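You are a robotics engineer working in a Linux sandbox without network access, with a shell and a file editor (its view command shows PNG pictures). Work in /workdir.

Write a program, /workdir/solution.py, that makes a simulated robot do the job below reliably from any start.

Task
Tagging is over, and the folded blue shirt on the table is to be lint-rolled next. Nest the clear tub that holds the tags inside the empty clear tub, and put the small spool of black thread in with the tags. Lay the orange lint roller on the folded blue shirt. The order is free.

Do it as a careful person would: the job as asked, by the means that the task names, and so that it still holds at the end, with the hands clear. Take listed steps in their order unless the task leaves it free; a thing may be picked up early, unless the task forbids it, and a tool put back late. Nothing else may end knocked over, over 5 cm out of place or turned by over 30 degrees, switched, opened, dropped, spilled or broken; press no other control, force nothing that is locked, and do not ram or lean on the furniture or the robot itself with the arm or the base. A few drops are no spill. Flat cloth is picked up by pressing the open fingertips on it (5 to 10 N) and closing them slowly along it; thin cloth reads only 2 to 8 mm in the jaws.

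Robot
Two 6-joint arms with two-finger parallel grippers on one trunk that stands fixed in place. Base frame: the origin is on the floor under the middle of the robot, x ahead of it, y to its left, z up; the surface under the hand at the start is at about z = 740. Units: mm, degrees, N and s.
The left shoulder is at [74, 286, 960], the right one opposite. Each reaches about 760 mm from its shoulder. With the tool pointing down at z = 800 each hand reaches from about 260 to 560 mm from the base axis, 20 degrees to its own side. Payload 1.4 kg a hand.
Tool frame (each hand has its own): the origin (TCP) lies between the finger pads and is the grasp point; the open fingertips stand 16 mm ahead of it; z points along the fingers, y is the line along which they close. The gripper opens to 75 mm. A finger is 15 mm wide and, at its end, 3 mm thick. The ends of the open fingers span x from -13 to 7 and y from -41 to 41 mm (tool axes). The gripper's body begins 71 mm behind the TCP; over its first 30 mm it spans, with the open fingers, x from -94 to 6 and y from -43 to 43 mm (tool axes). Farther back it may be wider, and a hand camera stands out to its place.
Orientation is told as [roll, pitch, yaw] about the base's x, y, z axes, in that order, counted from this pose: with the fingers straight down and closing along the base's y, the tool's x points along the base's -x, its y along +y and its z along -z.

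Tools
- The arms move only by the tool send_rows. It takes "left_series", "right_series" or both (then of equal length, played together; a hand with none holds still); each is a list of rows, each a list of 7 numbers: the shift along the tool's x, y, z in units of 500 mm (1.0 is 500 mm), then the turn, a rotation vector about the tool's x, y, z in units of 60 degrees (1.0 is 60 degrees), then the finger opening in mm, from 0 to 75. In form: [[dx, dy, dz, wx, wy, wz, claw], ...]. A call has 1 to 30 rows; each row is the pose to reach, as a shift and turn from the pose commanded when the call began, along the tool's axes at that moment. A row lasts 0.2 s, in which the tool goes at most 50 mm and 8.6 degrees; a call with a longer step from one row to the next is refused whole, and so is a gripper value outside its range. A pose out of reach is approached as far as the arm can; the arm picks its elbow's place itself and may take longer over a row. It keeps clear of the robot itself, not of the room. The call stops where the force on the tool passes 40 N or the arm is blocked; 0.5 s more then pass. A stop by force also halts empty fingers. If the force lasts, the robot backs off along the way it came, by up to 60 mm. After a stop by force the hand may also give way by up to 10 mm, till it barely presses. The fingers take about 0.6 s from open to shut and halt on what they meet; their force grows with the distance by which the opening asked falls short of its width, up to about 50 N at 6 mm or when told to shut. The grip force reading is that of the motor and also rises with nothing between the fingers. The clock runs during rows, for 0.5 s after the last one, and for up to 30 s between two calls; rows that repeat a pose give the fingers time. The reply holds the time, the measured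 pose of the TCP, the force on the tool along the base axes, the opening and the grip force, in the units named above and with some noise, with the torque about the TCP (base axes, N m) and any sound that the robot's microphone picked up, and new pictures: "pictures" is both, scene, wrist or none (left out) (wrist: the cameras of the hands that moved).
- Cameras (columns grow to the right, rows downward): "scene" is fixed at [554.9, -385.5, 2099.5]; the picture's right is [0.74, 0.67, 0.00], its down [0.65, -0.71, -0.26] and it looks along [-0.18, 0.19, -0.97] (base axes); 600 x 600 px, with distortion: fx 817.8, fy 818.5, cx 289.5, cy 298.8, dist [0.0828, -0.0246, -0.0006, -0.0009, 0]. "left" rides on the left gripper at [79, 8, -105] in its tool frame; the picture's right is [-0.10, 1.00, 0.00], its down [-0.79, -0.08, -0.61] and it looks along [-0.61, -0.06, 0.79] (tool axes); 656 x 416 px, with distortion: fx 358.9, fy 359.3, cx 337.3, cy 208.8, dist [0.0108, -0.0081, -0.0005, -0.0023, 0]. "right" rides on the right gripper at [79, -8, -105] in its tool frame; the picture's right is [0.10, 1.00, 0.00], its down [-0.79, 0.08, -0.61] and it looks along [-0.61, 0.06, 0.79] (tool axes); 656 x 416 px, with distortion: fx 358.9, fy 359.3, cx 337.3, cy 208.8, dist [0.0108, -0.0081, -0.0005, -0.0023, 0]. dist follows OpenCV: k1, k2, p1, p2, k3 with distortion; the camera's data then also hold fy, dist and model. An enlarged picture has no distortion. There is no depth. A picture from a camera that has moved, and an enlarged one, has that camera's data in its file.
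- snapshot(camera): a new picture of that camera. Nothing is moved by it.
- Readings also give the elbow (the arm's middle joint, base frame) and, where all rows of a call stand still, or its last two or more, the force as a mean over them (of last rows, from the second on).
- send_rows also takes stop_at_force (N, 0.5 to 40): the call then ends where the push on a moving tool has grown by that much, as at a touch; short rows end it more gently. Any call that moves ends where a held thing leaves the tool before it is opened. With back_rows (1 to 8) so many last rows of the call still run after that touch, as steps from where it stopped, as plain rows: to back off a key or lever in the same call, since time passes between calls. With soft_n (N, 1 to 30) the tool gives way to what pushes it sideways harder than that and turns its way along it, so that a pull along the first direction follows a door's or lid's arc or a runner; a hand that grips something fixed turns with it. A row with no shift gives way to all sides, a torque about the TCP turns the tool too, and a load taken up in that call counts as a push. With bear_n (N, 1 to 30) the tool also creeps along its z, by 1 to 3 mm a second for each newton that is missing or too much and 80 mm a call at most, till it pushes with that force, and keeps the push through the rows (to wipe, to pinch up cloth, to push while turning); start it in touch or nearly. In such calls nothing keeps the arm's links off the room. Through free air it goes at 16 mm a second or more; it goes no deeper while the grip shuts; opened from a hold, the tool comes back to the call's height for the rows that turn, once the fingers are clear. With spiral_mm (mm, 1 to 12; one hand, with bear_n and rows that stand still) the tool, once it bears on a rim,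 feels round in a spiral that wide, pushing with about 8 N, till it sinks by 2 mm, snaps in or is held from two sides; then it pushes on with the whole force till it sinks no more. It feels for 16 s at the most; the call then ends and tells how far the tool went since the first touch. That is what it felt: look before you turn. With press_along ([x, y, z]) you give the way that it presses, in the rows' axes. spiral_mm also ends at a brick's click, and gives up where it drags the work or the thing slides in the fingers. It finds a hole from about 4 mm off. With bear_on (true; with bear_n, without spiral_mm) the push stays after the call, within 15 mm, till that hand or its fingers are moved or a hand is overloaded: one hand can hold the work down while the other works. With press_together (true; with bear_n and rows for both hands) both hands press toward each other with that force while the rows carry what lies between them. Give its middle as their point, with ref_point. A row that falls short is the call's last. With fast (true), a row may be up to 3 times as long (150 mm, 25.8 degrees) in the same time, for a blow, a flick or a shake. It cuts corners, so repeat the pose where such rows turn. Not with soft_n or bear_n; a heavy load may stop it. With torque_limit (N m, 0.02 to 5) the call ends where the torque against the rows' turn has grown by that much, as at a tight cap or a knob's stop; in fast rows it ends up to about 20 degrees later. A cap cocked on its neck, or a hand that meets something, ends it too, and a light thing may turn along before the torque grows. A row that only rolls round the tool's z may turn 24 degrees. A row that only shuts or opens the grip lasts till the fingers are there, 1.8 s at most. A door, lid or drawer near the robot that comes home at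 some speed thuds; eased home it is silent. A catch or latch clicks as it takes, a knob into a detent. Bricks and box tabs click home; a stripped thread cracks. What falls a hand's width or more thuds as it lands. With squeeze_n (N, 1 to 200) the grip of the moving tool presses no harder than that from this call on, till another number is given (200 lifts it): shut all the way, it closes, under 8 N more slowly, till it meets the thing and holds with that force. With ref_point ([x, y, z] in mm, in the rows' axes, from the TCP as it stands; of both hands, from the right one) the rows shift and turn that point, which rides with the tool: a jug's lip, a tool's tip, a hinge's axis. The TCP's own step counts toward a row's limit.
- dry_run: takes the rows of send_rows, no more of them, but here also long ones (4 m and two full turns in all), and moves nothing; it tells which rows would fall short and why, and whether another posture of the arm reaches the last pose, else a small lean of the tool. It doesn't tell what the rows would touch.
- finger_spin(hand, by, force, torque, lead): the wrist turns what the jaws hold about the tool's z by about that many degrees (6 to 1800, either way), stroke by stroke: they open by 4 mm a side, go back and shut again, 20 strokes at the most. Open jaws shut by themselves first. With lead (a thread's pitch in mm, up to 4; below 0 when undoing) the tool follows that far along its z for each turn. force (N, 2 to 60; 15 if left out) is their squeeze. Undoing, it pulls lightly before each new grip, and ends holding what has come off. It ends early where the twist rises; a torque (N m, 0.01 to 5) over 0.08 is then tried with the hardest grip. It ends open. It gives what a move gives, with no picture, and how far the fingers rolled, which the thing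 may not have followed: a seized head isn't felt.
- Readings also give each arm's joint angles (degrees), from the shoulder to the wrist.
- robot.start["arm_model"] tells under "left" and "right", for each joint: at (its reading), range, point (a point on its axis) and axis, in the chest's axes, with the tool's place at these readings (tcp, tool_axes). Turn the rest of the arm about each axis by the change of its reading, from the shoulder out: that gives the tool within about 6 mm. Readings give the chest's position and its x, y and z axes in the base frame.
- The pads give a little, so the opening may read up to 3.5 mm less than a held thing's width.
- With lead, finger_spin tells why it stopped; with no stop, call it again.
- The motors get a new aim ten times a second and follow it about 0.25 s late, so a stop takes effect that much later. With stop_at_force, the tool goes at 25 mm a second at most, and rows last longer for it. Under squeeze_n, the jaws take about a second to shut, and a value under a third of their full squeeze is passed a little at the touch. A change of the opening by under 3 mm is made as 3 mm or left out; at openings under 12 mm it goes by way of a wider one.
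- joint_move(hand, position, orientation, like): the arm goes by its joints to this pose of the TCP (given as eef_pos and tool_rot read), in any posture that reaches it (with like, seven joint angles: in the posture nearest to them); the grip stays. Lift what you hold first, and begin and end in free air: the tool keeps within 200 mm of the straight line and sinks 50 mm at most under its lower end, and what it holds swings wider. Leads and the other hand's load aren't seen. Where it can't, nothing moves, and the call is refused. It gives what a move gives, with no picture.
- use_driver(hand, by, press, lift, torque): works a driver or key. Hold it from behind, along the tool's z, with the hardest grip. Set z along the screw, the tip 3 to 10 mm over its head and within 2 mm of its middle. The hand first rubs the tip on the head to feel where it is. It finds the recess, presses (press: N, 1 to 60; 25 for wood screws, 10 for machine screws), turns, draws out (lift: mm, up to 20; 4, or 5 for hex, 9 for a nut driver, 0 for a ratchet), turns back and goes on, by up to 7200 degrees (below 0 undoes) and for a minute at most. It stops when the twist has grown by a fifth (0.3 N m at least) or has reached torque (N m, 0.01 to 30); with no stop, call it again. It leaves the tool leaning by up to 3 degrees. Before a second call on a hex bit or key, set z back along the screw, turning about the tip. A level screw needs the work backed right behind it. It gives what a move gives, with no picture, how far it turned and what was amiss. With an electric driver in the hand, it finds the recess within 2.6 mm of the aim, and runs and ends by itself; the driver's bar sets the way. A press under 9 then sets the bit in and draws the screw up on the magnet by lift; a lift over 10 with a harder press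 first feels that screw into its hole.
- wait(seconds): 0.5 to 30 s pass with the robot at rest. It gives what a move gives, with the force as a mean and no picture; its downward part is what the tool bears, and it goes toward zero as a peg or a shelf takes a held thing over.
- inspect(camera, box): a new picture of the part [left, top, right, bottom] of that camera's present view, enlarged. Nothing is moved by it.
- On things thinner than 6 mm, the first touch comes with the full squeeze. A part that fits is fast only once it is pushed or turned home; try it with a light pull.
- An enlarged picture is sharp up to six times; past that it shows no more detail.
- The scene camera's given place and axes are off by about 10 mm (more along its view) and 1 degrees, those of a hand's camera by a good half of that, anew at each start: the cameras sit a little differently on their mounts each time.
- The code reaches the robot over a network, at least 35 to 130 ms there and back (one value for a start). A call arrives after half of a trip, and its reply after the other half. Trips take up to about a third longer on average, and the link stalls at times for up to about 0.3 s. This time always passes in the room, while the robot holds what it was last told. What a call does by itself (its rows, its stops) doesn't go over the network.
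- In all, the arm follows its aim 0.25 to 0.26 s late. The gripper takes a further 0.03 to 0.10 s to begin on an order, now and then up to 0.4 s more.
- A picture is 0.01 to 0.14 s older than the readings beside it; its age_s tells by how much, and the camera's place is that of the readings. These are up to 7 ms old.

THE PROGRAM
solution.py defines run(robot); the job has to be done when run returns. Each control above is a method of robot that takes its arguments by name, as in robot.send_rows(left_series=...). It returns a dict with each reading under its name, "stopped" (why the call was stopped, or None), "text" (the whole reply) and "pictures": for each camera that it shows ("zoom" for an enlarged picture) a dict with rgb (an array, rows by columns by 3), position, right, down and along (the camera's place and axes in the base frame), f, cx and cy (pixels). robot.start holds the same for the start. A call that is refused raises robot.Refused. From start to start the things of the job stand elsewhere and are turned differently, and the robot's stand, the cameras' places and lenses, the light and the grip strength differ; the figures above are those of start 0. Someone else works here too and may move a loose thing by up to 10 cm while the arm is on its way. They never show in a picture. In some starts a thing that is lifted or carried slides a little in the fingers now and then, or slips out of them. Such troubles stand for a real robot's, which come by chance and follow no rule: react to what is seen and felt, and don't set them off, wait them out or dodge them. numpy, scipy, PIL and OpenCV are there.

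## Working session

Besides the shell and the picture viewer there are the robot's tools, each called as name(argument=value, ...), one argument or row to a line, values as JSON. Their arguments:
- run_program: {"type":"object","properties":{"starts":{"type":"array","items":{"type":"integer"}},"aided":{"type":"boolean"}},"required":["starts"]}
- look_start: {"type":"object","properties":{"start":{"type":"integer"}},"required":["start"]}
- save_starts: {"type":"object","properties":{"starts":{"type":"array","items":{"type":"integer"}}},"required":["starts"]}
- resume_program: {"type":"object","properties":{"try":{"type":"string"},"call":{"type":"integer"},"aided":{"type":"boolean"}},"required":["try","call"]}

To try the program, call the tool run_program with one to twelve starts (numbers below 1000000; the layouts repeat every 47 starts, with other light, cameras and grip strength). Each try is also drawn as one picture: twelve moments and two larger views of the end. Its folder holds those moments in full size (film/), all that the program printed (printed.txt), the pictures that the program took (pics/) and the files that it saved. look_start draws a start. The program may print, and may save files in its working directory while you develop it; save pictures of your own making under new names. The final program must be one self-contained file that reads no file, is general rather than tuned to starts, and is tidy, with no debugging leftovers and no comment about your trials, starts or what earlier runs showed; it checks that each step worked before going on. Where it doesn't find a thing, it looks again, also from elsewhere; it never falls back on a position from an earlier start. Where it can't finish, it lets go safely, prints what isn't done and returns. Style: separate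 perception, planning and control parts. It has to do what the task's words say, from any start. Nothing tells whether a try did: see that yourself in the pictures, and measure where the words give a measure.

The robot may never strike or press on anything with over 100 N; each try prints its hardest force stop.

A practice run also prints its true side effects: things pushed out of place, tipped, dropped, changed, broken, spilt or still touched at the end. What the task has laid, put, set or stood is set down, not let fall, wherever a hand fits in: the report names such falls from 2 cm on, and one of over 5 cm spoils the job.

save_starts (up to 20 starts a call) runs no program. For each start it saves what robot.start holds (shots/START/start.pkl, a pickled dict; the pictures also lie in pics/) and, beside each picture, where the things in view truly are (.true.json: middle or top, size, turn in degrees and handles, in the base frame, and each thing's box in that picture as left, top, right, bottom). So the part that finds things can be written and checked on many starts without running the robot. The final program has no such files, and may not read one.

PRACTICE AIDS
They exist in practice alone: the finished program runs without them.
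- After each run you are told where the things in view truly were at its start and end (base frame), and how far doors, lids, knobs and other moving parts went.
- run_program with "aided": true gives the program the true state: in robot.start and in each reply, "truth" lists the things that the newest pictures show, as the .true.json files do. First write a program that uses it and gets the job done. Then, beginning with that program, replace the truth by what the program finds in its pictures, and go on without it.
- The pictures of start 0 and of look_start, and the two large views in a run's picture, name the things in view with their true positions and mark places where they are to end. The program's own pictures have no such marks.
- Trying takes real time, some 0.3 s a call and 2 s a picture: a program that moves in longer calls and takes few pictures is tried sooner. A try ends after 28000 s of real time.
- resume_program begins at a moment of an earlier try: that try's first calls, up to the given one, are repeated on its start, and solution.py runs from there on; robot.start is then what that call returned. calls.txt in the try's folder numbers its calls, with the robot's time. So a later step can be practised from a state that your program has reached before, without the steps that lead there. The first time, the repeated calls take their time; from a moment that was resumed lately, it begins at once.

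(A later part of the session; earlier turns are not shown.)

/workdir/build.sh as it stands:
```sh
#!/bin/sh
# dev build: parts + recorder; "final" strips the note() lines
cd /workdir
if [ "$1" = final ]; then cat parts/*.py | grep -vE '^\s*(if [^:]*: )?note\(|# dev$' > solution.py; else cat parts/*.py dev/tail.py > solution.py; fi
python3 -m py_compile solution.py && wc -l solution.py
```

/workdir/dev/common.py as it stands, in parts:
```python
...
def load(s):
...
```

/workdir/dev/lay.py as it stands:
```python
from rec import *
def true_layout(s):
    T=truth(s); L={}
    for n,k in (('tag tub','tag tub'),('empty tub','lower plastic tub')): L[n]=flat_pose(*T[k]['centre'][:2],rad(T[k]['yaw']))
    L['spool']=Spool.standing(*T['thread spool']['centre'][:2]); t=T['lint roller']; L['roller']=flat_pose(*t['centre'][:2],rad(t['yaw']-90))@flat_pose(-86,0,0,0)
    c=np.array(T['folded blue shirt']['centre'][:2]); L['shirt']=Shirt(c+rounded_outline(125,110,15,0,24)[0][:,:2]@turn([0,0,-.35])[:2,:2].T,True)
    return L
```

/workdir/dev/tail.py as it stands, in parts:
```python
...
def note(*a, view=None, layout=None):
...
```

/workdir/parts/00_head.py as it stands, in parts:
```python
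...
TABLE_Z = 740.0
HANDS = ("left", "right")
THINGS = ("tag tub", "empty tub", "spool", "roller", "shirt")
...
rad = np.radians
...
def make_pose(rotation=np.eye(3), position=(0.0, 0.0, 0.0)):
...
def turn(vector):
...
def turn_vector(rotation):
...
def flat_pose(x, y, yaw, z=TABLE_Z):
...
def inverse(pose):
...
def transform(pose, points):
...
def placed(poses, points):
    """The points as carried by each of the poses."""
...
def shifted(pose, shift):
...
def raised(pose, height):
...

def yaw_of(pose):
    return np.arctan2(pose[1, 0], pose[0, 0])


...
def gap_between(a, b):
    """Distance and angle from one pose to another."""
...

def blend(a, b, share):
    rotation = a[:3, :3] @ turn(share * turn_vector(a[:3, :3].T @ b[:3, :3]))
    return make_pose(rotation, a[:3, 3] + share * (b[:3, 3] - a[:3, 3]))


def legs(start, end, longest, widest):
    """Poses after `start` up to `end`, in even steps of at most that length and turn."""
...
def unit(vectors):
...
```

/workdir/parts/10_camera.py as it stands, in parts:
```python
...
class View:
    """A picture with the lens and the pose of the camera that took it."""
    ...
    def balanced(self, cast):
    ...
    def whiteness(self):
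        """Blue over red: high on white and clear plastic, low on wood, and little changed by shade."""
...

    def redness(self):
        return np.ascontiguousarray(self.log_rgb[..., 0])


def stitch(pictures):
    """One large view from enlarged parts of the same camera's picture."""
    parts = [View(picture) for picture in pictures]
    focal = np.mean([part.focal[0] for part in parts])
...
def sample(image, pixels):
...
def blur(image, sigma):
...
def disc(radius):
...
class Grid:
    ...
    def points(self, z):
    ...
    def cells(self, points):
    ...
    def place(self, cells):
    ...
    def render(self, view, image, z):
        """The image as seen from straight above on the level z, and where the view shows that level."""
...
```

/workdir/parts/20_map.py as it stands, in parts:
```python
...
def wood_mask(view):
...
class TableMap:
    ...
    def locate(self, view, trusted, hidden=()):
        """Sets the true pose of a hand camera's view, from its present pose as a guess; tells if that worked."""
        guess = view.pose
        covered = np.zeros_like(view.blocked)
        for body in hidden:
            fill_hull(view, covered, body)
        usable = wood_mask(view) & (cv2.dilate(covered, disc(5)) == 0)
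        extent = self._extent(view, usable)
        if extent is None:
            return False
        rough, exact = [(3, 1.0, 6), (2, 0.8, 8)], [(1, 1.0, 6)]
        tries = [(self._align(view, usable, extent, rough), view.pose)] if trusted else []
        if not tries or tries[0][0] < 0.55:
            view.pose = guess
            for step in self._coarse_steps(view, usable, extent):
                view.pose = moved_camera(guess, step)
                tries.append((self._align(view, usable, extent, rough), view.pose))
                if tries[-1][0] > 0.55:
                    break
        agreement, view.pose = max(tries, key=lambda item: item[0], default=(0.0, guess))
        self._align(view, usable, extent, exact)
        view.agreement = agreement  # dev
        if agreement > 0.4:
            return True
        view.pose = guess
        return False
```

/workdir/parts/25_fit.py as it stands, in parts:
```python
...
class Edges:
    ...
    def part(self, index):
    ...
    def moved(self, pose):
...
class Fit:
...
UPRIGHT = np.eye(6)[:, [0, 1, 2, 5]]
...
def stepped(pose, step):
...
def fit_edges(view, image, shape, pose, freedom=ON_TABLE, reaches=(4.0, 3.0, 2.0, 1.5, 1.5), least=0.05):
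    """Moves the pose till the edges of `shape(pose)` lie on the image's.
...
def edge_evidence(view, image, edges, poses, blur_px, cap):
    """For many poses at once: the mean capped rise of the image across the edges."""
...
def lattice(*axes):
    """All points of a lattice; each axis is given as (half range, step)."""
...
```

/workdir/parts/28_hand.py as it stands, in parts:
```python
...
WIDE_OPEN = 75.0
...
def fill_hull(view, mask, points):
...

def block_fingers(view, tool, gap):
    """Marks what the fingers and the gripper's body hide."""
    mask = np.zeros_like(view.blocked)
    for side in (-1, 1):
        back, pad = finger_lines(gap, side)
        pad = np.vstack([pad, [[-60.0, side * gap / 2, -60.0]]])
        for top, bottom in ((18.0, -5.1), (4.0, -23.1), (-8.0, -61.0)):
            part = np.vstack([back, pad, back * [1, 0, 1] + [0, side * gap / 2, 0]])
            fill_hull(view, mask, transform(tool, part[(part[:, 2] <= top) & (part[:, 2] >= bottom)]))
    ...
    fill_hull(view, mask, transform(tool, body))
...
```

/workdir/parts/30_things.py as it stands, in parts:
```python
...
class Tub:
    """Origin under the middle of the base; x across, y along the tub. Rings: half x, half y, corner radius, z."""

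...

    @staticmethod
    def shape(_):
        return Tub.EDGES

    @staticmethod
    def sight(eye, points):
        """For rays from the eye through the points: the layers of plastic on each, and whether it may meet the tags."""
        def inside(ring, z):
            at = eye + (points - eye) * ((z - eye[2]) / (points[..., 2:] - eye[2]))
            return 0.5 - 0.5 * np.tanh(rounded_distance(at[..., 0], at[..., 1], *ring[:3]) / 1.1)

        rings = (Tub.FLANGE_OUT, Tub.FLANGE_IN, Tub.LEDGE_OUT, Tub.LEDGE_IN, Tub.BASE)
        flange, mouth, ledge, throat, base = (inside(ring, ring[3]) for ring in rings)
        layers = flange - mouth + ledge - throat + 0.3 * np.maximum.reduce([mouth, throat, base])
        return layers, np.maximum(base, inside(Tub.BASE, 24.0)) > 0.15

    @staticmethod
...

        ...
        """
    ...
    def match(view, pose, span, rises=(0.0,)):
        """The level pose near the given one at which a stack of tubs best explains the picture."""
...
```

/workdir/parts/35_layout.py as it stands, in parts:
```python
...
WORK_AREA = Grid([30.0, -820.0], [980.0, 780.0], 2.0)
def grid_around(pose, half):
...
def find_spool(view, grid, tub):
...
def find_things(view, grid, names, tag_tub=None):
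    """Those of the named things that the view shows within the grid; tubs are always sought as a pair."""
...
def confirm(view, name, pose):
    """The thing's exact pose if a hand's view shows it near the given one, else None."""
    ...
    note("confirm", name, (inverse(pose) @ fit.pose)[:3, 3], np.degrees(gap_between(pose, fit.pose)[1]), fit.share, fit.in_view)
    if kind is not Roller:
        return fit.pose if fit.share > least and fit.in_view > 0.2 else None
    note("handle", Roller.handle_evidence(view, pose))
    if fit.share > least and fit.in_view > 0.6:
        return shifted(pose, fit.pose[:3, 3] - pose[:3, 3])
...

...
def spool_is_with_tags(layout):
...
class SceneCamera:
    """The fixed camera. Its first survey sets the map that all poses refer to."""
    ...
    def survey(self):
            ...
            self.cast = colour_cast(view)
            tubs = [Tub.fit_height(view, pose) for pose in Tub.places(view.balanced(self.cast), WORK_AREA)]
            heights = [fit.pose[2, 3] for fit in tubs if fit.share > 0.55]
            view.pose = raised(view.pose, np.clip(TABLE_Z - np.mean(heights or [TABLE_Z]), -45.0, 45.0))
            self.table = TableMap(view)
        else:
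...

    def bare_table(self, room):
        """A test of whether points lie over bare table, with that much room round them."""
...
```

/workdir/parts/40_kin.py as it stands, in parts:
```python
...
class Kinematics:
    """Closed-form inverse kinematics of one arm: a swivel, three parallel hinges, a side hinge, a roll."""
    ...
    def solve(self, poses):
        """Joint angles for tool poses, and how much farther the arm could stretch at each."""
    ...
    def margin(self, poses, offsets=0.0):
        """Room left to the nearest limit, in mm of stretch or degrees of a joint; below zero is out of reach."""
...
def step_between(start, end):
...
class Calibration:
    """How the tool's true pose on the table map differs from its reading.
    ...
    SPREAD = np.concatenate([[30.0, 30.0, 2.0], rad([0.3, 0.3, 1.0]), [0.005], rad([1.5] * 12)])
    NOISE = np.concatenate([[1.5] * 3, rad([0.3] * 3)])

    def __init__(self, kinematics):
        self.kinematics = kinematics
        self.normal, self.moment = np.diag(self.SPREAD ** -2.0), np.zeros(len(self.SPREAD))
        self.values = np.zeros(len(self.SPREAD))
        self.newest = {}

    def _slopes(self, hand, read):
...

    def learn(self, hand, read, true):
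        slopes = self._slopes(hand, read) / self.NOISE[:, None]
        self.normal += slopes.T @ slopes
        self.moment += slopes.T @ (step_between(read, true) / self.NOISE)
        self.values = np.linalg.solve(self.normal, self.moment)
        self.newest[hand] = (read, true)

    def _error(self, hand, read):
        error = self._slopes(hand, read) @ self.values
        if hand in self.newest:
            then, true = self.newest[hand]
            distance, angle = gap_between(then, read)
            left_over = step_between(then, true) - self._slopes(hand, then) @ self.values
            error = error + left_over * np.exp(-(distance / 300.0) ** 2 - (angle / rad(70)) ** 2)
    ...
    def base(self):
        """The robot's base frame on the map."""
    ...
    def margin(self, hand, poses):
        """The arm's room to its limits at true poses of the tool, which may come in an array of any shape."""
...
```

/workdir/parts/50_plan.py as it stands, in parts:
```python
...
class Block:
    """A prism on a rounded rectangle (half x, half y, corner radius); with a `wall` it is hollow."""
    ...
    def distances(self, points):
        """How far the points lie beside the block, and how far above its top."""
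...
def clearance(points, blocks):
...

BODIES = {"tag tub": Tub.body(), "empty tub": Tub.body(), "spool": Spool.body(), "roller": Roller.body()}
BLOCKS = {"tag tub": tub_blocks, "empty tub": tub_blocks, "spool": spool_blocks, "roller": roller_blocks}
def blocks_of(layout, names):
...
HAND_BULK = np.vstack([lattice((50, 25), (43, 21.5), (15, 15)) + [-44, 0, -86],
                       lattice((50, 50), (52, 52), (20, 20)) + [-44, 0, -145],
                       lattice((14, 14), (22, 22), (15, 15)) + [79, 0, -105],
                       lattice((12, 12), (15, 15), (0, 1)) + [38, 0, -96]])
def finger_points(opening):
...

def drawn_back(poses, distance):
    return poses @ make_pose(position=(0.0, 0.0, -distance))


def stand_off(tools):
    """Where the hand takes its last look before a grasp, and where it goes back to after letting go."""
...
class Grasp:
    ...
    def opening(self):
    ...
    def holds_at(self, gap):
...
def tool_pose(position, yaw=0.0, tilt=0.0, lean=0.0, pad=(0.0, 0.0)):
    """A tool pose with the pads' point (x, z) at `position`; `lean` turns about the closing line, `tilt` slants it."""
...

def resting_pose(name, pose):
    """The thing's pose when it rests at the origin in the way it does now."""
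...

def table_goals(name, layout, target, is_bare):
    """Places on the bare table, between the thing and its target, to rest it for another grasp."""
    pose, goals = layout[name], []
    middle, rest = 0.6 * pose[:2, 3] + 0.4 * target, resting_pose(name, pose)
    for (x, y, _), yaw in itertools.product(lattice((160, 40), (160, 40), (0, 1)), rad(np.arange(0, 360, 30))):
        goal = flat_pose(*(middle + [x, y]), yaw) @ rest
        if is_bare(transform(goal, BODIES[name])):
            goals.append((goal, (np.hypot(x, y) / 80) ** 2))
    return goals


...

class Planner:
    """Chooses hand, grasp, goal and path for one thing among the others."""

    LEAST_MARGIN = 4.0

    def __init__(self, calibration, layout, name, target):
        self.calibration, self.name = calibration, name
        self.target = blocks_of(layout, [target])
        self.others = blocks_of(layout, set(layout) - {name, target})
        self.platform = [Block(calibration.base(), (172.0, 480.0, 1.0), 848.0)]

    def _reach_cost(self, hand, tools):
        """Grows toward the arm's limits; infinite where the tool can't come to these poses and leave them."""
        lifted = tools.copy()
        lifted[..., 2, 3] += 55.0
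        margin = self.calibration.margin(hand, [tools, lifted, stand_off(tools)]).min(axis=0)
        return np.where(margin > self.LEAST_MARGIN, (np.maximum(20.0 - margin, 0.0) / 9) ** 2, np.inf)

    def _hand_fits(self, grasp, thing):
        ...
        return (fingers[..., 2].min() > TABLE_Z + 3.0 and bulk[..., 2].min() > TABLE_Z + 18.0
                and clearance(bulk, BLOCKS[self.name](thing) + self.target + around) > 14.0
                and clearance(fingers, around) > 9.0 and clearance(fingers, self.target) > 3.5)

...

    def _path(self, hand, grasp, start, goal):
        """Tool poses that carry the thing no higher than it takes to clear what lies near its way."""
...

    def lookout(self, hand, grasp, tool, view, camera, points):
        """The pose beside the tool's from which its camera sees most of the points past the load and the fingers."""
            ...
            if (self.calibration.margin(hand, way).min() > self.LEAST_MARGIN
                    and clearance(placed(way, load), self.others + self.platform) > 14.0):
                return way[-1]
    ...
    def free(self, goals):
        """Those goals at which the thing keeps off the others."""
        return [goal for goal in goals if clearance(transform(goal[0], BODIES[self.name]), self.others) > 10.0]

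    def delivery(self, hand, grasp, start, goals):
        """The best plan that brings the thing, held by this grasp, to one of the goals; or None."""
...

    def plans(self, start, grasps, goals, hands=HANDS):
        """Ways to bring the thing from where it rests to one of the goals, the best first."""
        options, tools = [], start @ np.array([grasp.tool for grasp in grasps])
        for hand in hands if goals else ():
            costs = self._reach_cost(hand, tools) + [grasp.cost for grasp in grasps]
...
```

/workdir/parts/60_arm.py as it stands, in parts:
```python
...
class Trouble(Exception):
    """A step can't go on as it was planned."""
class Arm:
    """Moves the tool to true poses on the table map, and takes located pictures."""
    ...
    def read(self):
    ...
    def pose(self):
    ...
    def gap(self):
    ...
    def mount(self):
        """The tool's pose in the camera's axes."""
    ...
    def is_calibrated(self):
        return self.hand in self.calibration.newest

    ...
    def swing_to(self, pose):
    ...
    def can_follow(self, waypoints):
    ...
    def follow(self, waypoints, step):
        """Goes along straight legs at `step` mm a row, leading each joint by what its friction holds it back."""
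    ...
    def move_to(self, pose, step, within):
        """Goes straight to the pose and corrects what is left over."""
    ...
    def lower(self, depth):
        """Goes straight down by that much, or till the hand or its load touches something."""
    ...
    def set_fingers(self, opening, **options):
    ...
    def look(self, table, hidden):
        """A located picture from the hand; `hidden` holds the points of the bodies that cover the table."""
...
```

View /workdir/view/a.png

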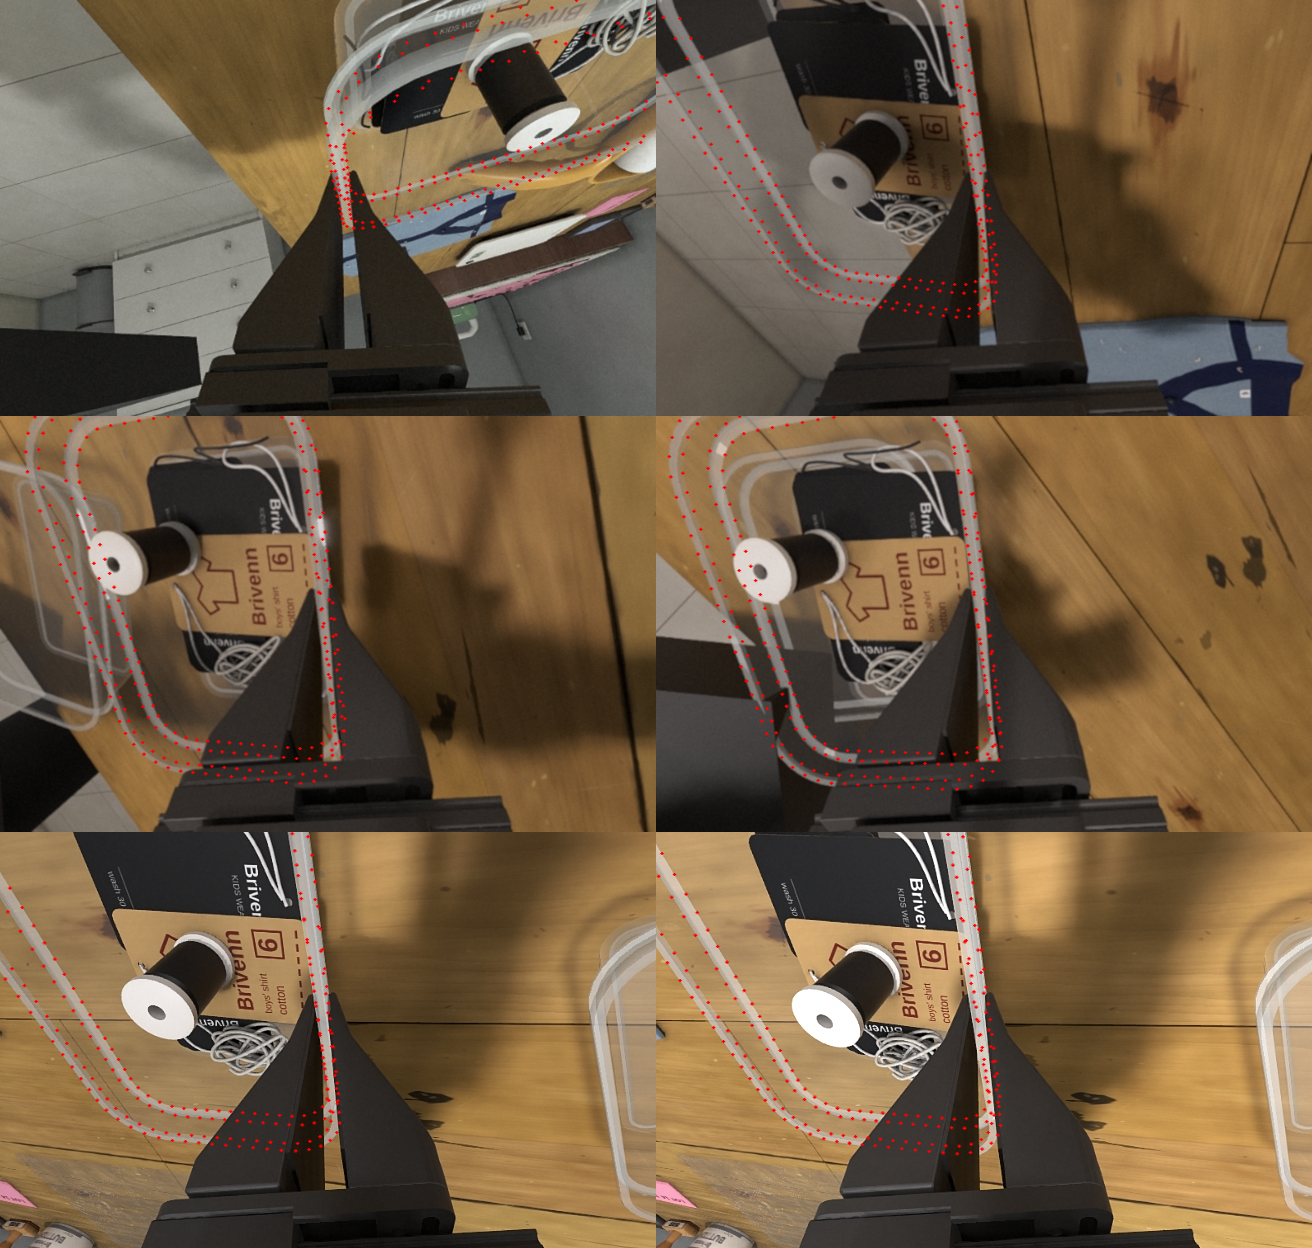

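```bash
cd /workdir && python3 - <<'EOF'
def sub(p, old, new):
    s=open(p).read(); assert s.count(old)==1,(p,old[:60],s.count(old)); open(p,'w').write(s.replace(old,new))
def between(p,a,b,new):
    s=open(p).read(); i=s.index(a); j=s.index(b,i) if b else len(s); open(p,'w').write(s[:i]+new+s[j:])

sub('parts/00_head.py','''def blend(a, b, share):''','''def is_near(a, b, distance, degrees):
    return bool(np.all(np.less(gap_between(a, b), (distance, rad(degrees)))))


def blend(a, b, share):''')

sub('parts/10_camera.py','''    def redness(self):
        return np.ascontiguousarray(self.log_rgb[..., 0])
''','''    def redness(self):
        return np.ascontiguousarray(self.log_rgb[..., 0])

    def blueness(self):
        """Clear plastic raises this over any background but white."""
        return np.ascontiguousarray(self.log_rgb[..., 2])
''')

sub('parts/20_map.py','''        if agreement > 0.4:
            return True''','''        if agreement > 0.6 or (agreement > 0.4 and trusted and is_near(view.pose, guess, 8.0, 1.5)):
            return True''')

between('parts/30_things.py','''    @staticmethod
    def fit_held(''','''    @staticmethod
    def fit(view, pose, span):
        """Fits a tub that stands''','''    @staticmethod
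    def fit_held(view, pose, tool):
        """Fits a tub that hangs in the fingers, where it may have swung about the pinch and slid a little."""
        image, pinch = view.blueness(), drawn_back(tool, -10.0)
        in_pinch = inverse(pinch) @ pose
        edges = Tub.EDGES.moved(in_pinch)
        poses = pinch @ np.array([make_pose(turn(swing)) for swing in rad(lattice((21, 1.5), (18, 1.5), (0, 1)))])
        best = poses[np.argmax(edge_evidence(view, image, edges.part(np.s_[::2]), poses, 2.5, 0.12))]
        freedom = np.kron(np.eye(2), tool[:3, :3]) * [0.15, 0.1, 0.15, 0.5, 0.5, 0.15]
        fit = fit_edges(view, blur(image, 0.7), lambda _: edges, best, freedom)
        return Fit(fit.pose @ in_pinch, fit.share, fit.in_view)

''')
between('parts/30_things.py','''    @staticmethod
    def fit_height(''','''    @staticmethod
    def places(''','''    @staticmethod
    def seeming_height(view, pose):
        """The height at which a single tub near this pose stands by its size in the picture, or None."""
        rough = Tub.match(view, pose, 12.0)
        if rough.share < 0.5 or rough.in_view < 0.35:
            return None
        sight = view.pose[:3, 3] - raised(rough.pose, Tub.HEIGHT)[:3, 3]
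        fits = [Tub.match(view, shifted(rough.pose, rise * sight / sight[2]), 2.5) for rise in np.arange(-48, 49, 6.0)]
        best = max(fits, key=lambda fit: fit.share)
        exact = fit_edges(view, blur(view.whiteness(), 0.7), Tub.shape, best.pose, UPRIGHT, (2.0, 1.5, 1.5))
        note("height", best.pose[:3, 3], best.share, best.in_view, exact.pose[2, 3], exact.share)
        return exact.pose[2, 3] if best.share > 0.88 else None

''')
sub('parts/35_layout.py','''            tubs = [Tub.fit_height(view, pose) for pose in Tub.places(view.balanced(self.cast), WORK_AREA)]
            heights = [fit.pose[2, 3] for fit in tubs if fit.share > 0.55]
            view.pose = raised(view.pose, np.clip(TABLE_Z - np.mean(heights or [TABLE_Z]), -45.0, 45.0))
''','''            heights = (Tub.seeming_height(view, pose) for pose in Tub.places(view.balanced(self.cast), WORK_AREA))
            heights = list(itertools.islice(filter(None, heights), 2)) or [TABLE_Z]
            view.pose = raised(view.pose, TABLE_Z - np.mean(heights))
''')
sub('parts/35_layout.py','''    if kind is not Roller:
        return fit.pose if fit.share > least and fit.in_view > 0.2 else None
''','''    if kind is not Roller:
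        least -= 0.12 * is_near(fit.pose, pose, 4.0, 2.0)
        return fit.pose if fit.share > least and fit.in_view > 0.2 else None
''')
between('parts/35_layout.py','''    def bare_table(''',None,'''    def bare_table(self, room, lifted):
        """A test of which points lie over bare table, with that much room, once the body `lifted` is gone."""
        bare = wood_mask(self.view).astype(np.uint8)
        gone = np.zeros_like(bare)
        fill_hull(self.view, gone, lifted)
        bare, seen = WORK_AREA.render(self.view, bare | cv2.dilate(gone, disc(6)), TABLE_Z)
        bare = cv2.morphologyEx(bare * seen, cv2.MORPH_CLOSE, disc(2))
        bare = cv2.erode(bare, disc(room / WORK_AREA.step), borderValue=0)
        return lambda points: sample(bare, WORK_AREA.cells(points)) > 0
''')

# calibration
sub('parts/40_kin.py','''    NOISE = np.concatenate([[1.5] * 3, rad([0.3] * 3)])
''','''    NOISE = np.concatenate([[2.5] * 3, rad([0.4] * 3)])
''')
sub('parts/40_kin.py','''        self.normal, self.moment = np.diag(self.SPREAD ** -2.0), np.zeros(len(self.SPREAD))
        self.values = np.zeros(len(self.SPREAD))
        self.newest = {}
''','''        self.values = np.zeros(len(self.SPREAD))
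        self.seen = {hand: [] for hand in HANDS}
''')
between('parts/40_kin.py','''    def learn(''','''            distance, angle = gap_between(then, read)''','''    def learn(self, hand, read, true):
        """Takes in a pair of poses, in place of earlier ones from about the same place."""
        self.seen[hand] = [pair for pair in self.seen[hand] if not is_near(pair[0], read, 90.0, 25.0)] + [(read, true)]
        pairs = [(hand, *pair) for hand in HANDS for pair in self.seen[hand]]
        slopes = np.vstack([self._slopes(hand, read) / self.NOISE[:, None] for hand, read, _ in pairs])
        errors = np.concatenate([step_between(read, true) / self.NOISE for _, read, true in pairs])
        self.values = np.linalg.solve(slopes.T @ slopes + np.diag(self.SPREAD ** -2.0), slopes.T @ errors)

    def _error(self, hand, read):
        error = self._slopes(hand, read) @ self.values
        if self.seen[hand]:
            then, true = self.seen[hand][-1]
''')
sub('parts/60_arm.py','return self.hand in self.calibration.newest','return bool(self.calibration.seen[self.hand])')

# planning
sub('parts/50_plan.py','''def drawn_back(poses, distance):
    return poses @ make_pose(position=(0.0, 0.0, -distance))


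''','')
sub('parts/00_head.py','''def yaw_of(pose):''','''def drawn_back(poses, distance):
    return poses @ make_pose(position=(0.0, 0.0, -distance))


def yaw_of(pose):''')
sub('parts/50_plan.py','''BODIES = {''','''def platform_blocks(base):
    """The slab that bears the robot's arms; it overhangs the table just higher than a tub."""
    return [Block(base @ flat_pose(40.0, 0.0, 0.0, 0.0), (120.0, 433.0, 1.0), 860.0)]


BODIES = {''')
sub('parts/50_plan.py','''def resting_pose(name, pose):''','''GRASPS = {"tag tub": tub_grasps, "empty tub": tub_grasps, "spool": spool_grasps, "roller": roller_grasps}


def resting_pose(name, pose):''')
sub('parts/50_plan.py','''        if is_bare(transform(goal, BODIES[name])):
            goals.append((goal, (np.hypot(x, y) / 80) ** 2))
    return goals
''','''        if is_bare(transform(goal, BODIES[name])).all():
            goals.append((goal, (np.hypot(x, y) / 80) ** 2))
    return goals


def nearby_goals(name, pose, platform, is_bare):
    """Places clear of the platform that the thing can be slid to; the less it is shifted and turned the better."""
    goals = []
    for x, y, degrees in lattice((90, 7.5), (90, 7.5), (27, 9)):
        goal = stepped(pose, np.array([x, y, 0.0, 0.0, 0.0, rad(degrees)]))
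        body = transform(goal, BODIES[name])
        if (room := clearance(body, platform)) > 16.0 and is_bare(body).mean() > 0.8:
            goals.append((goal, (np.hypot(x, y) / 40) ** 3 + (degrees / 40) ** 2 + (max(30.0 - room, 0.0) / 12) ** 2))
    return goals
''')
between('parts/50_plan.py','''class Planner:''','''    def _reach_cost(''','''class Planner:
    """Chooses hand, grasp, goal and path for one thing among the others."""

    PLATFORM_ROOM = 10.0

    def __init__(self, calibration, layout, name, target, least_margin=4.0):
        self.calibration, self.name, self.least_margin = calibration, name, least_margin
        self.target = blocks_of(layout, [target])
        self.others = blocks_of(layout, set(layout) - {name, target})
        self.platform = platform_blocks(calibration.base())

    def is_caught(self, pose):
        """Whether the thing, lying there, is too near the platform to be lifted."""
        return clearance(transform(pose, BODIES[self.name]), self.platform) < self.PLATFORM_ROOM

''')
s=open('parts/50_plan.py').read().replace('self.LEAST_MARGIN','self.least_margin'); open('parts/50_plan.py','w').write(s)
sub('parts/50_plan.py','''                and clearance(bulk, BLOCKS[self.name](thing) + self.target + around) > 14.0
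''','''                and clearance(bulk, BLOCKS[self.name](thing) + self.target + self.others) > 14.0
                and clearance(bulk, self.platform) > 22.0
''')
between('parts/50_plan.py','''    def _path(''','''    def lookout(''','''    def _lifts(self, points):
        """For the points of hand and load at each step of a way: how high it takes to clear what lies near."""
        lifts = np.maximum(TABLE_Z + 32.0 - points[..., 2].min(axis=1), np.linspace(0.0, 25.0, len(points)))
        for blocks, berth in ((self.others, 35.0), (self.target, 90.0), (self.platform, self.PLATFORM_ROOM)):
            for beside, above in (block.distances(points) for block in blocks):
                lifts = np.maximum(lifts, np.where(beside < berth, 20.0 - above, 0.0).max(axis=1))
        return maximum_filter1d(lifts, 3, mode="nearest")

    def _path(self, hand, grasp, start, goal):
        """Tool poses that carry the thing no higher than it takes, or None."""
        things = np.array([start] + legs(start, goal, 22.0, rad(6.0)))
        tools = things @ grasp.tool
        lifts = self._lifts(np.concatenate([placed(things, BODIES[self.name]), placed(tools, HAND_BULK),
                                            placed(tools, finger_points(grasp.width))], axis=1))
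        if lifts is None:
            return None
        tools[:, 2, 3] += lifts
        joints = self.calibration.kinematics[hand].solve(tools)[0]
        if (self.calibration.margin(hand, tools).min() > self.least_margin / 2
                and np.abs(np.diff(joints, axis=0)).max() < rad(40)
                and clearance(placed(tools, HAND_BULK), self.platform) > 22.0):
            return list(tools)
        return None

''')
sub('parts/50_plan.py','''                    and clearance(placed(way, load), self.others + self.platform) > 14.0):''',
'''                    and clearance(placed(way[1:], load), self.others + self.platform) > 20.0):''')
sub('parts/50_plan.py','''        return [goal for goal in goals if clearance(transform(goal[0], BODIES[self.name]), self.others) > 10.0]''',
'''        return [(pose, cost) for pose, cost in goals
                if clearance(transform(pose, BODIES[self.name]), self.others) > 10.0 and not self.is_caught(pose)]''')
sub('parts/50_plan.py','''Those goals at which the thing keeps off the others.''','''Those goals at which the thing keeps off the others and the platform.''')
sub('parts/50_plan.py','''    def plans(self, start, grasps, goals, hands=HANDS):
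        """Ways to bring the thing from where it rests to one of the goals, the best first."""
        options, tools = [], start @ np.array([grasp.tool for grasp in grasps])
        for hand in hands if goals else ():''','''    def plans(self, start, goals):
        """Ways to bring the thing from where it rests to one of the goals, the best first."""
        grasps, goals = GRASPS[self.name](start), self.free(goals)
        options, tools = [], start @ np.array([grasp.tool for grasp in grasps])
        for hand in HANDS if goals else ():''')
s=open('parts/50_plan.py').read().rstrip('\n')+'''


class SlidePlanner(Planner):
    """Plans ways on which the thing stays on the table."""

    def _lifts(self, points):
        return np.full(len(points), -1.0) if clearance(points, self.others) > 4.0 else None
'''
open('parts/50_plan.py','w').write(s)
EOF
grep -n "platform" parts/50_plan.py
```

```text
40:def platform_blocks(base):
180:def nearby_goals(name, pose, platform, is_bare):
181:    """Places clear of the platform that the thing can be slid to; the less it is shifted and turned the better."""
186:        if (room := clearance(body, platform)) > 16.0 and is_bare(body).mean() > 0.8:
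212:        self.platform = platform_blocks(calibration.base())
215:        """Whether the thing, lying there, is too near the platform to be lifted."""
216:        return clearance(transform(pose, BODIES[self.name]), self.platform) < self.PLATFORM_ROOM
230:        around = self.others + self.platform
233:                and clearance(bulk, self.platform) > 22.0
250:        for blocks, berth in ((self.others, 35.0), (self.target, 90.0), (self.platform, self.PLATFORM_ROOM)):
267:                and clearance(placed(tools, HAND_BULK), self.platform) > 22.0):
281:                    and clearance(placed(way[1:], load), self.others + self.platform) > 20.0):
291:        """Those goals at which the thing keeps off the others and the platform."""
```

```bash
cd /workdir && python3 - <<'EOF'
def sub(p, old, new):
    s=open(p).read(); assert s.count(old)==1,(p,old[:60],s.count(old)); open(p,'w').write(s.replace(old,new))
s=open('parts/50_plan.py').read().replace('self.platform) > 22.0','self.platform) > 19.0'); open('parts/50_plan.py','w').write(s)
sub('parts/35_layout.py','def bare_table(self, room, lifted):','def bare_table(self, room, lifted=np.zeros((0, 3))):')
EOF
cat > parts/70_job.py <<'EOF'


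# ======================================================================================
# Control: moving one thing
# ======================================================================================

@dataclass(frozen=True)
class Step:
    words: str
    thing: str
    target: str
    goals: object       # from the layout to the poses the thing may end in, each with a cost
    test: object        # from the layout to whether the step is done

    def can_be_judged(self, layout):
        return self.thing in layout and self.target in layout

    def is_done(self, layout):
        return self.can_be_judged(layout) and self.test(layout)


STEPS = (Step("put the spool in with the tags", "spool", "tag tub", spool_goals, spool_is_with_tags),
         Step("nest the tag tub in the empty tub", "tag tub", "empty tub", tub_goals, tubs_are_nested),
         Step("lay the lint roller on the shirt", "roller", "shirt", roller_goals, roller_is_on_shirt))
SQUEEZE = {"spool": 20.0, "tag tub": 25.0, "empty tub": 25.0, "roller": 200.0}


def attempt(action, *arguments):
    """Runs the action; tells whether it went through without trouble."""
    try:
        action(*arguments)
    except Trouble as trouble:
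        print(f"Trouble: {trouble}.")
        note("TROUBLE", str(trouble))
        return False
    return True


class Move:
    """One try at a step: fetch the thing, carry it, set it down, and leave the hand empty and parked."""

    def __init__(self, job, step, thing):
        self.job, self.step, self.thing, self.layout = job, step, thing, job.layout
        self.arm = self.plan = self.start = self.grasp = None
        self.relay = self.holding = self.low = False

    def _planner(self, **options):
        target = None if self.relay else self.step.target
        return Planner(self.job.calibration, self.layout, self.thing, target, **options)

    def _bare_table(self, room):
        return self.job.scene.bare_table(room, transform(self.start, BODIES[self.thing]))

    def _table_goals(self):
        target = self.layout[self.step.target]
        middle = target.middle() if isinstance(target, Shirt) else target[:2, 3]
        return table_goals(self.thing, self.start, middle, self._bare_table(14.0))

    def _plans(self):
        """Direct plans first; then plans that rest the thing where a direct plan exists."""
        self.relay = False
        direct, goals = self._planner(), self.step.goals(self.layout)
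        yield from direct.plans(self.start, goals)
        self.relay = True
        for plan in itertools.islice(self._planner().plans(self.start, self._table_goals()), 30):
            if next(direct.plans(plan.goal, goals), None):
                yield plan

    def _look(self):
        bodies = [transform(pose, BODIES[name]) for name, pose in self.layout.items() if name in BODIES]
        return self.arm.look(self.job.scene.table, bodies)

    def _is_in_place(self, view, name):
        """Whether the view shows the thing where the layout has it; if it lies elsewhere, the layout is mended."""
        before = self.layout[name]
        pose = confirm(view, name, before)
        if pose is not None:
            self.layout[name] = pose
            return True
        found = find_things(view, grid_around(before, 260.0), [name], self.layout.get("tag tub"))
        if name in found and gap_between(found[name], before)[0] < 140.0:
            if name == "tag tub" and "spool" in self.layout and spool_is_with_tags(self.layout):
                found.update(find_spool(view, grid_around(found[name], 120.0), found[name]))
            self.layout.update(found)
            return False
        if not self.job.doubt_is_settled(name):
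            raise Trouble(f"the {name} isn't seen where it was")
        return True

    def _tool(self):
        """The tool's pose for the planned grasp of the thing as it lies."""
        return self.layout[self.thing] @ self.plan.grasp.tool

    def _choose(self):
        """Takes the best plan that hasn't failed before, and its arm."""
        self.start = self.layout[self.thing]
        self.plan = next((plan for plan in self._plans() if not self.job.has_failed(plan)), None)
        if self.plan is None:
            self.job.failed_plans.clear()
            raise Trouble(f"no arm has a way to move the {self.thing}")
        note("plan", self.thing, self.plan.hand, type(self).__name__, self.relay, self.plan.cost, self.plan.grasp.width, "tilt", np.degrees(np.arccos(min(1, -self._tool()[2, 2]))), self._tool()[:3, 3], self.plan.goal[:3, 3], [pose[2, 3].round() for pose in self.plan.path[::3]])
        if self.arm is not self.job.arms[self.plan.hand]:
            self._leave()
            self.arm = self.job.arms[self.plan.hand]

    def _hover(self):
        self.arm.swing_to(self._planner().hover(self.plan.hand, self._tool()))

    def _can_be_followed(self):
        start, end = self._tool(), self.plan.goal @ self.plan.grasp.tool
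        path = self.plan.path[::1 + len(self.plan.path) // 20] + self.plan.path[-1:]
        return self.arm.can_follow([stand_off(start), start, *path, end, stand_off(end)])

    def _approach(self):
        """Brings the open hand just before the thing, planning anew whenever that has been moved."""
        for _ in range(10):
            self._rise()
            self._choose()
            if not attempt(self._hover):
                self.job.failed_plans.append(self.plan)
                continue
            view = self._look()
            if not self.arm.is_calibrated():
                self.job.calibrate(self.arm)
            elif self._is_in_place(view, self.thing):
                if not self._can_be_followed():
                    self.job.failed_plans.append(self.plan)
                    continue
                self.low = True
                self.arm.follow([stand_off(self._tool())], 25.0)
                if self._is_in_place(self._look(), self.thing):
                    return
        raise Trouble(f"the hand doesn't get to the {self.thing}")

    def _check_grip(self):
        note("gap", self.arm.gap(), self.arm.reply[self.arm.hand + "_ft_force"])
        if not self.grasp.holds_at(self.arm.gap()):
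            raise Trouble(f"the {self.thing} isn't in the fingers")

    def _take(self):
        self.start, self.grasp = self.layout[self.thing], self.plan.grasp
        self.arm.set_fingers(self.grasp.opening())
        self.arm.move_to(drawn_back(self._tool(), 25.0), 18.0, 4.0)
        self.arm.move_to(self._tool(), 12.0, 2.0)
        self.arm.set_fingers(0.0, squeeze_n=SQUEEZE[self.thing])
        self._check_grip()
        self.holding = True

    def _load(self):
        """The pose of the thing in the fingers."""
        return self.arm.pose() @ inverse(self.grasp.tool)

    def _look_at_load(self):
        """A view from the laden hand. A tub is large enough for its slant in the fingers to matter, so it is measured."""
        self.layout[self.thing] = self._load()
        view = self._look()
        if self.thing == "tag tub":
            fit = Tub.fit_held(view, self._load(), self.arm.pose())
            change = inverse(self.plan.grasp.tool) @ inverse(fit.pose) @ self.arm.pose()  # dev
            note("held", change[:3, 3], np.degrees(turn_vector(change[:3, :3])), fit.share, fit.in_view)
            if fit.share > 0.62:
                self.grasp = Grasp(inverse(fit.pose) @ self.arm.pose(), self.grasp.width)
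        self.layout[self.thing] = self._load()
        block_body(view, transform(self._load(), BODIES[self.thing]))
        return view

    def _deliver(self, goals):
        """Carries the thing to above the best of the goals; gives that goal and the tool's pose over it."""
        planner = self._planner(least_margin=1.5)
        for grasp in (self.grasp, self.plan.grasp):
            plan = planner.delivery(self.arm.hand, grasp, self.arm.pose() @ inverse(grasp.tool), planner.free(goals))
            if plan is not None:
                self.grasp = grasp
                self.arm.follow(plan.path, 26.0)
                self._check_grip()
                return plan.goal, plan.path[-1]
        raise Trouble(f"the arm has no way on with the {self.thing}")

    def _look_past_load(self, tool, view):
        """Steps aside from this pose till the target tub is in sight past the load, which the view shows; looks."""
        rim = transform(self.layout[self.step.target], Tub.EDGES.points)
        lookout = self._planner().lookout(self.arm.hand, self.grasp, tool, view, tool @ inverse(self.arm.mount()), rim)
        note("lookout", lookout[:3, 3] - tool[:3, 3])
        if gap_between(lookout, tool)[0] > 1.0 and self.arm.can_follow([lookout]):
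            self.arm.follow([lookout], 26.0)
        return self._look_at_load()

    def _carry(self):
        """Brings the thing over its goal, and follows a tub that has been moved meanwhile; gives the goal."""
        view, target = self._look_at_load(), self.step.target
        if self.relay or target == "shirt":
            return self._deliver([(self.plan.goal, 0.0)] if self.relay else self.step.goals(self.layout))[0]
        for _ in range(3):
            goal, tool = self._deliver(self.step.goals(self.layout))
            goal_in_target = inverse(self.layout[target]) @ goal
            if self._is_in_place(self._look_past_load(tool, view), target):
                others = [(pose, cost + 5.0) for pose, cost in self.step.goals(self.layout)]
                return self._deliver([(self.layout[target] @ goal_in_target, 0.0)] + others)[0]
        raise Trouble(f"the {target} doesn't stay in place")

    def _set_down(self, goal):
        tool = goal @ self.grasp.tool
        self.arm.move_to(raised(tool, min(self.arm.pose()[2, 3] - tool[2, 3], 42.0)), 16.0, 2.5)
        for _ in range(2):
            self.arm.follow([raised(tool, -2.0)], 9.0)
            note("down", step_between(tool, self.arm.pose())[:3], self.arm.gap(), self.arm.reply[self.arm.hand + "_ft_force"])
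            if self.arm.pose()[2, 3] < tool[2, 3] + 2.0:
                break
        if self.thing == "tag tub": note("seated", (lambda view: [(gap_between(fit.pose, goal), fit.share, fit.in_view) for fit in (Tub.fit(view, goal, 5.0), Tub.fit_held(view, self._load(), self.arm.pose()))])(self._look()))
        self.layout[self.thing], self.holding = goal, False

    def _transport(self):
        self.arm.follow([raised(self._tool(), 32.0)], 12.0)
        self._check_grip()
        self._set_down(self._carry())

    def _rise(self):
        """Draws the hand back along its fingers and up into free air."""
        if self.low:
            tool = self.arm.pose()
            self.arm.follow([stand_off(tool)], 16.0)
            hover = self._planner().hover(self.arm.hand, tool)
            self.arm.opening = WIDE_OPEN
            self.arm.follow([raised(stand_off(tool), 20.0) if hover is None else hover], 30.0)
            self.low = False

    def _put_aside(self):
        """Sets down what the hand still holds: where it came from, or else on bare table."""
        self.relay = True
        goals = [(self.start, 0.0)] + [(pose, cost + 5.0) for pose, cost in self._table_goals()]
        self._set_down(self._deliver(goals)[0])

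    def _lower_in_place(self):
        self.arm.lower(transform(self._load(), BODIES[self.thing])[:, 2].min() - TABLE_Z)

    def _let_go(self):
        for action in (self._put_aside, self._lower_in_place):
            if self.holding and self.grasp.holds_at(self.arm.gap()):
                attempt(action)
        if self.low and self.arm.opening == 0.0:
            attempt(self.arm.set_fingers, max(self.grasp.opening(), min(self.arm.gap() + 15.0, WIDE_OPEN)))

    def _leave(self):
        if self.arm is not None:
            for action in (self._rise, self.arm.park):
                attempt(action)

    def run(self):
        try:
            self._approach()
            self._take()
            self._transport()
        except Trouble:
            self.job.failed_plans += [self.plan] if self.plan else []
            raise
        finally:
            self._let_go()
            self._leave()


class Slide(Move):
    """Draws a thing along the table, out from under the robot's platform."""

    def _planner(self, **options):
        return SlidePlanner(self.job.calibration, self.layout, self.thing, None, **options)

    def _plans(self):
        planner = self._planner()
        return planner.plans(self.start, nearby_goals(self.thing, self.start, planner.platform, self._bare_table(0.0)))

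    def _transport(self):
        self.holding = False
        self.arm.follow(self.plan.path, 10.0)
        self._check_grip()


# ======================================================================================
# Control: the job
# ======================================================================================

class Job:
    """Surveys the table, makes a move that is still needed, and surveys again till all is seen to be done."""

    TRIES = 6

    def __init__(self, robot):
        self.robot = robot
        self.calibration = Calibration({hand: Kinematics(robot.start, hand) for hand in HANDS})
        self.arms = {hand: Arm(robot, hand, self.calibration) for hand in HANDS}
        self.scene = SceneCamera(robot)
        self.layout, self.doubted, self.failed_plans = {}, {}, []

    def has_failed(self, plan):
        return any(plan.hand == failed.hand and is_near(plan.path[0], failed.path[0], 10.0, 7.0)
                   for failed in self.failed_plans)

    def doubt_is_settled(self, name):
        """Whether a hand failed to see the thing here before, and a survey has shown it here again since."""
        before, self.doubted[name] = self.doubted.get(name), self.layout[name]
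        return before is not None and gap_between(before, self.layout[name])[0] < 8.0

    def _views_from_above(self, arm):
        """Views from poses that together cover the table on the arm's side."""
        is_bare = self.scene.bare_table(0.0)
        for bearing, distance in itertools.product(rad([-10, -45, 25]), (260.0, 400.0)):
            yaw = arm.side * bearing
            position = np.append(arm.kinematics.base + distance * np.array([np.cos(yaw), np.sin(yaw)]), 930.0)
            pose = self.calibration.base() @ tool_pose(position, yaw)
            if is_bare(pose[:3, 3] + lattice((120, 20), (120, 20), (0, 1))).mean() > 0.25 and attempt(arm.swing_to, pose):
                yield arm.look(self.scene.table, [])

    def calibrate(self, arm):
        if not any(arm.is_calibrated() for _ in self._views_from_above(arm)):
            raise Trouble(f"the {arm.hand} hand's camera finds no part of the table that it knows")

    def _missing(self):
        return [name for name in THINGS if name not in self.layout]

    def _search_with(self, arm):
        views = self._views_from_above(arm)
        while self._missing() and (view := next(views, None)):
            area = grid_around(shifted(view.pose, 180.0 * unit(view.pose[:3, 2] * [1, 1, 0])), 300.0)
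            self.layout.update(find_things(view, area, self._missing(), self.layout.get("tag tub")))
        attempt(arm.park)

    def survey(self):
        """Finds the things anew: with the scene camera, twice if need be, and then with the hands' cameras."""
        for arm in self.arms.values():
            attempt(arm.park)
        first, self.layout = self.scene.table is None, self.scene.survey()
        for hand in HANDS if first else ():
            self.arms[hand].locate(View(self.robot.start["pictures"][hand]), self.robot.start, self.scene.table, [])
        if self._missing():
            self.layout = {**self.layout, **self.scene.survey()}
        for hand in reversed(HANDS):
            self._search_with(self.arms[hand])
        note("layout", {name: (pose.middle(), pose.whole) if name == "shirt" else (inverse(self.calibration.base()) @ pose)[:3, 3] for name, pose in self.layout.items()}, [step.is_done(self.layout) for step in STEPS], view=self.scene.view, layout=self.layout)

    def undone(self):
        return [step for step in STEPS if not step.is_done(self.layout)]

    def _next_move(self, step):
        for name in (step.thing, step.target):
            if name in BODIES and Planner(self.calibration, self.layout, name, None).is_caught(self.layout[name]):
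                return Slide(self, step, name)
        return Move(self, step, step.thing)

    def run(self):
        tries = dict.fromkeys(STEPS, 0)
        while True:
            self.survey()
            steps = [step for step in self.undone() if step.can_be_judged(self.layout) and tries[step] < self.TRIES]
            if not steps:
                return
            step = min(steps, key=lambda step: tries[step] // 3)
            tries[step] += 1
            attempt(self._next_move(step).run)


def run(robot):
    job = Job(robot)
    try:
        job.run()
    except robot.Refused as refusal:
        print(f"The robot refused a call: {refusal}")
    for step in job.undone():
        print(f"Not done, or not seen to be done: {step.words}.")
    if not job.undone():
        print("The job is done.")
EOF
python3 - <<'EOF'
def sub(p, old, new):
    s=open(p).read(); assert s.count(old)==1,(p,old[:60],s.count(old)); open(p,'w').write(s.replace(old,new))
sub('/workdir/parts/50_plan.py','''def table_goals(name, layout, target, is_bare):''','''def table_goals(name, pose, target, is_bare):''')
sub('/workdir/parts/50_plan.py','''    pose, goals = layout[name], []
    middle, rest = 0.6 * pose[:2, 3] + 0.4 * target, resting_pose(name, pose)
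''','''    middle, rest, goals = 0.6 * pose[:2, 3] + 0.4 * target, resting_pose(name, pose), []
''')
sub('/workdir/parts/28_hand.py','''def block_fingers(''','''def block_body(view, points):
    """Marks what a body with these corner points hides."""
    mask = np.zeros_like(view.blocked)
    fill_hull(view, mask, points)
    view.blocked |= cv2.dilate(mask, disc(5))


def block_fingers(''')
EOF
./build.sh; cd dev; cat > t15.py <<'EOF'
from lay import *
import sys
for s in ([int(a) for a in sys.argv[1:]] or range(40)):
    st=load(s); C=Calibration({h:Kinematics(st,h) for h in HANDS}); L=true_layout(s); line=f'{s:2d}'; t=time.time()
    for S in STEPS:
        n,tg=S.thing,S.target
        if tg in BODIES and Planner(C,L,tg,None).is_caught(L[tg]):
            P=SlidePlanner(C,L,tg,None); p=next(P.plans(L[tg],nearby_goals(tg,L[tg],P.platform,lambda x:np.ones(len(x),bool))),None)
            print('slide',p and (p.hand,p.cost,p.goal[:3,3]-L[tg][:3,3],np.degrees(gap_between(p.goal,L[tg])[1]),clearance(transform(p.goal,BODIES[tg]),P.platform),p.path[0][:3,3]))
            L[tg]=p.goal
        P=Planner(C,L,n,tg); p=next(P.plans(L[n],S.goals(L)),None)
        if p is None: line+=f' | {n[:3]} NONE {L[n][:2,3].round()} {np.degrees(yaw_of(L[n])):.0f}'; continue
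        T0=L[n]@p.grasp.tool; T1=p.goal@p.grasp.tool
        line+=f' | {n[:3]} {p.hand[0]} c{p.cost:4.1f} w{p.grasp.width:2.0f} tilt{np.degrees(np.arccos(min(1,-T0[2,2]))):3.0f} m{C.margin(p.hand,T0):3.0f}{C.margin(p.hand,T1):3.0f} z{max(q[2,3] for q in p.path)-T0[2,3]:4.0f}'
        L[n]=p.goal
    if 'NONE' in line or s in (1,2,3,4,7,9,10,12,14,16,26,31,37,38) or sys.argv[1:]: print(line,'%.1fs'%(time.time()-t))
EOF
python3 t15.py
```

```text
2158 solution.py
 1 | spo r c 0.1 w28 tilt  8 m 31 21 z  72 | tag l c 6.7 w 6 tilt 34 m 71 28 z  71 | rol r c 1.8 w26 tilt 24 m 28 71 z  32 0.6s
 2 | spo l c 0.0 w28 tilt  0 m 54 48 z  72 | tag l c 0.0 w 6 tilt 13 m 54 43 z  71 | rol l c 3.2 w26 tilt 41 m 54 30 z  32 0.7s
slide ('left', np.float64(3.073842314068034), array([37.5, 37.5,  0. ]), np.float64(26.99999999999999), np.float64(24.15758733496273), array([230.3, 488.7, 795.8]))
 3 | spo l c 0.0 w28 tilt  0 m 31 54 z  72 | tag l c 0.0 w 6 tilt 13 m 31 25 z 104 | rol l c 3.3 w26 tilt 41 m 41 27 z  32 1.2s
 4 | spo r c 3.3 w28 tilt  8 m  4 22 z  73 | tag l c 0.2 w 6 tilt 13 m 55 47 z  71 | rol r c 7.0 w 5 tilt 24 m 31 36 z  32 0.4s
 7 | spo r c 0.0 w28 tilt  0 m 48 40 z  72 | tag l c 0.8 w 6 tilt 21 m 42 33 z  72 | rol r c 8.2 w 5 tilt 40 m 42 41 z  32 0.4s
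 9 | spo r c 0.0 w28 tilt  0 m 56 39 z  72 | tag l c 4.3 w 6 tilt 42 m 59 32 z  71 | rol r c 1.2 w26 tilt  0 m 29 34 z  32 0.6s
10 | spo r c 0.0 w28 tilt  0 m 54 31 z  72 | tag l c 1.1 w 6 tilt 15 m 38 56 z  71 | rol NONE [612. -28.] 25 0.5s
12 | spo r c 0.0 w28 tilt  0 m 48 55 z  72 | tag r c 0.4 w 6 tilt 13 m 44 34 z  71 | rol r c 3.7 w26 tilt 32 m 27 48 z  32 0.5s
14 | spo r c 0.0 w28 tilt  0 m 32 36 z  72 | tag l c 7.8 w 6 tilt 42 m 73 36 z  71 | rol r c 4.2 w26 tilt 44 m 18 45 z  32 0.4s
16 | spo r c 0.0 w28 tilt  0 m 56 38 z  72 | tag l c 3.4 w 6 tilt 15 m  5 26 z  71 | rol r c 4.4 w26 tilt 45 m 26 52 z  32 0.5s
26 | spo r c 0.0 w28 tilt  0 m 55 32 z  72 | tag l c 0.7 w 6 tilt 15 m 41 21 z  71 | rol r c 8.1 w 5 tilt 40 m 27 35 z  32 0.4s
31 | spo l c 0.0 w28 tilt  0 m 45 53 z  72 | tag l c 0.0 w 6 tilt 13 m 50 50 z  72 | rol l c 5.3 w26 tilt 54 m 49 26 z  32 0.6s
37 | spo r c 0.0 w28 tilt  0 m 49 44 z  72 | tag l c 0.4 w 6 tilt 13 m 52 30 z  71 | rol r c 7.4 w 5 tilt 32 m 57 27 z  32 0.5s
38 | spo r c 0.0 w28 tilt  0 m 54 35 z  72 | tag l c 4.3 w 6 tilt 42 m 63 35 z  71 | rol r c 8.0 w 5 tilt 40 m 27 55 z  32 0.4s
```

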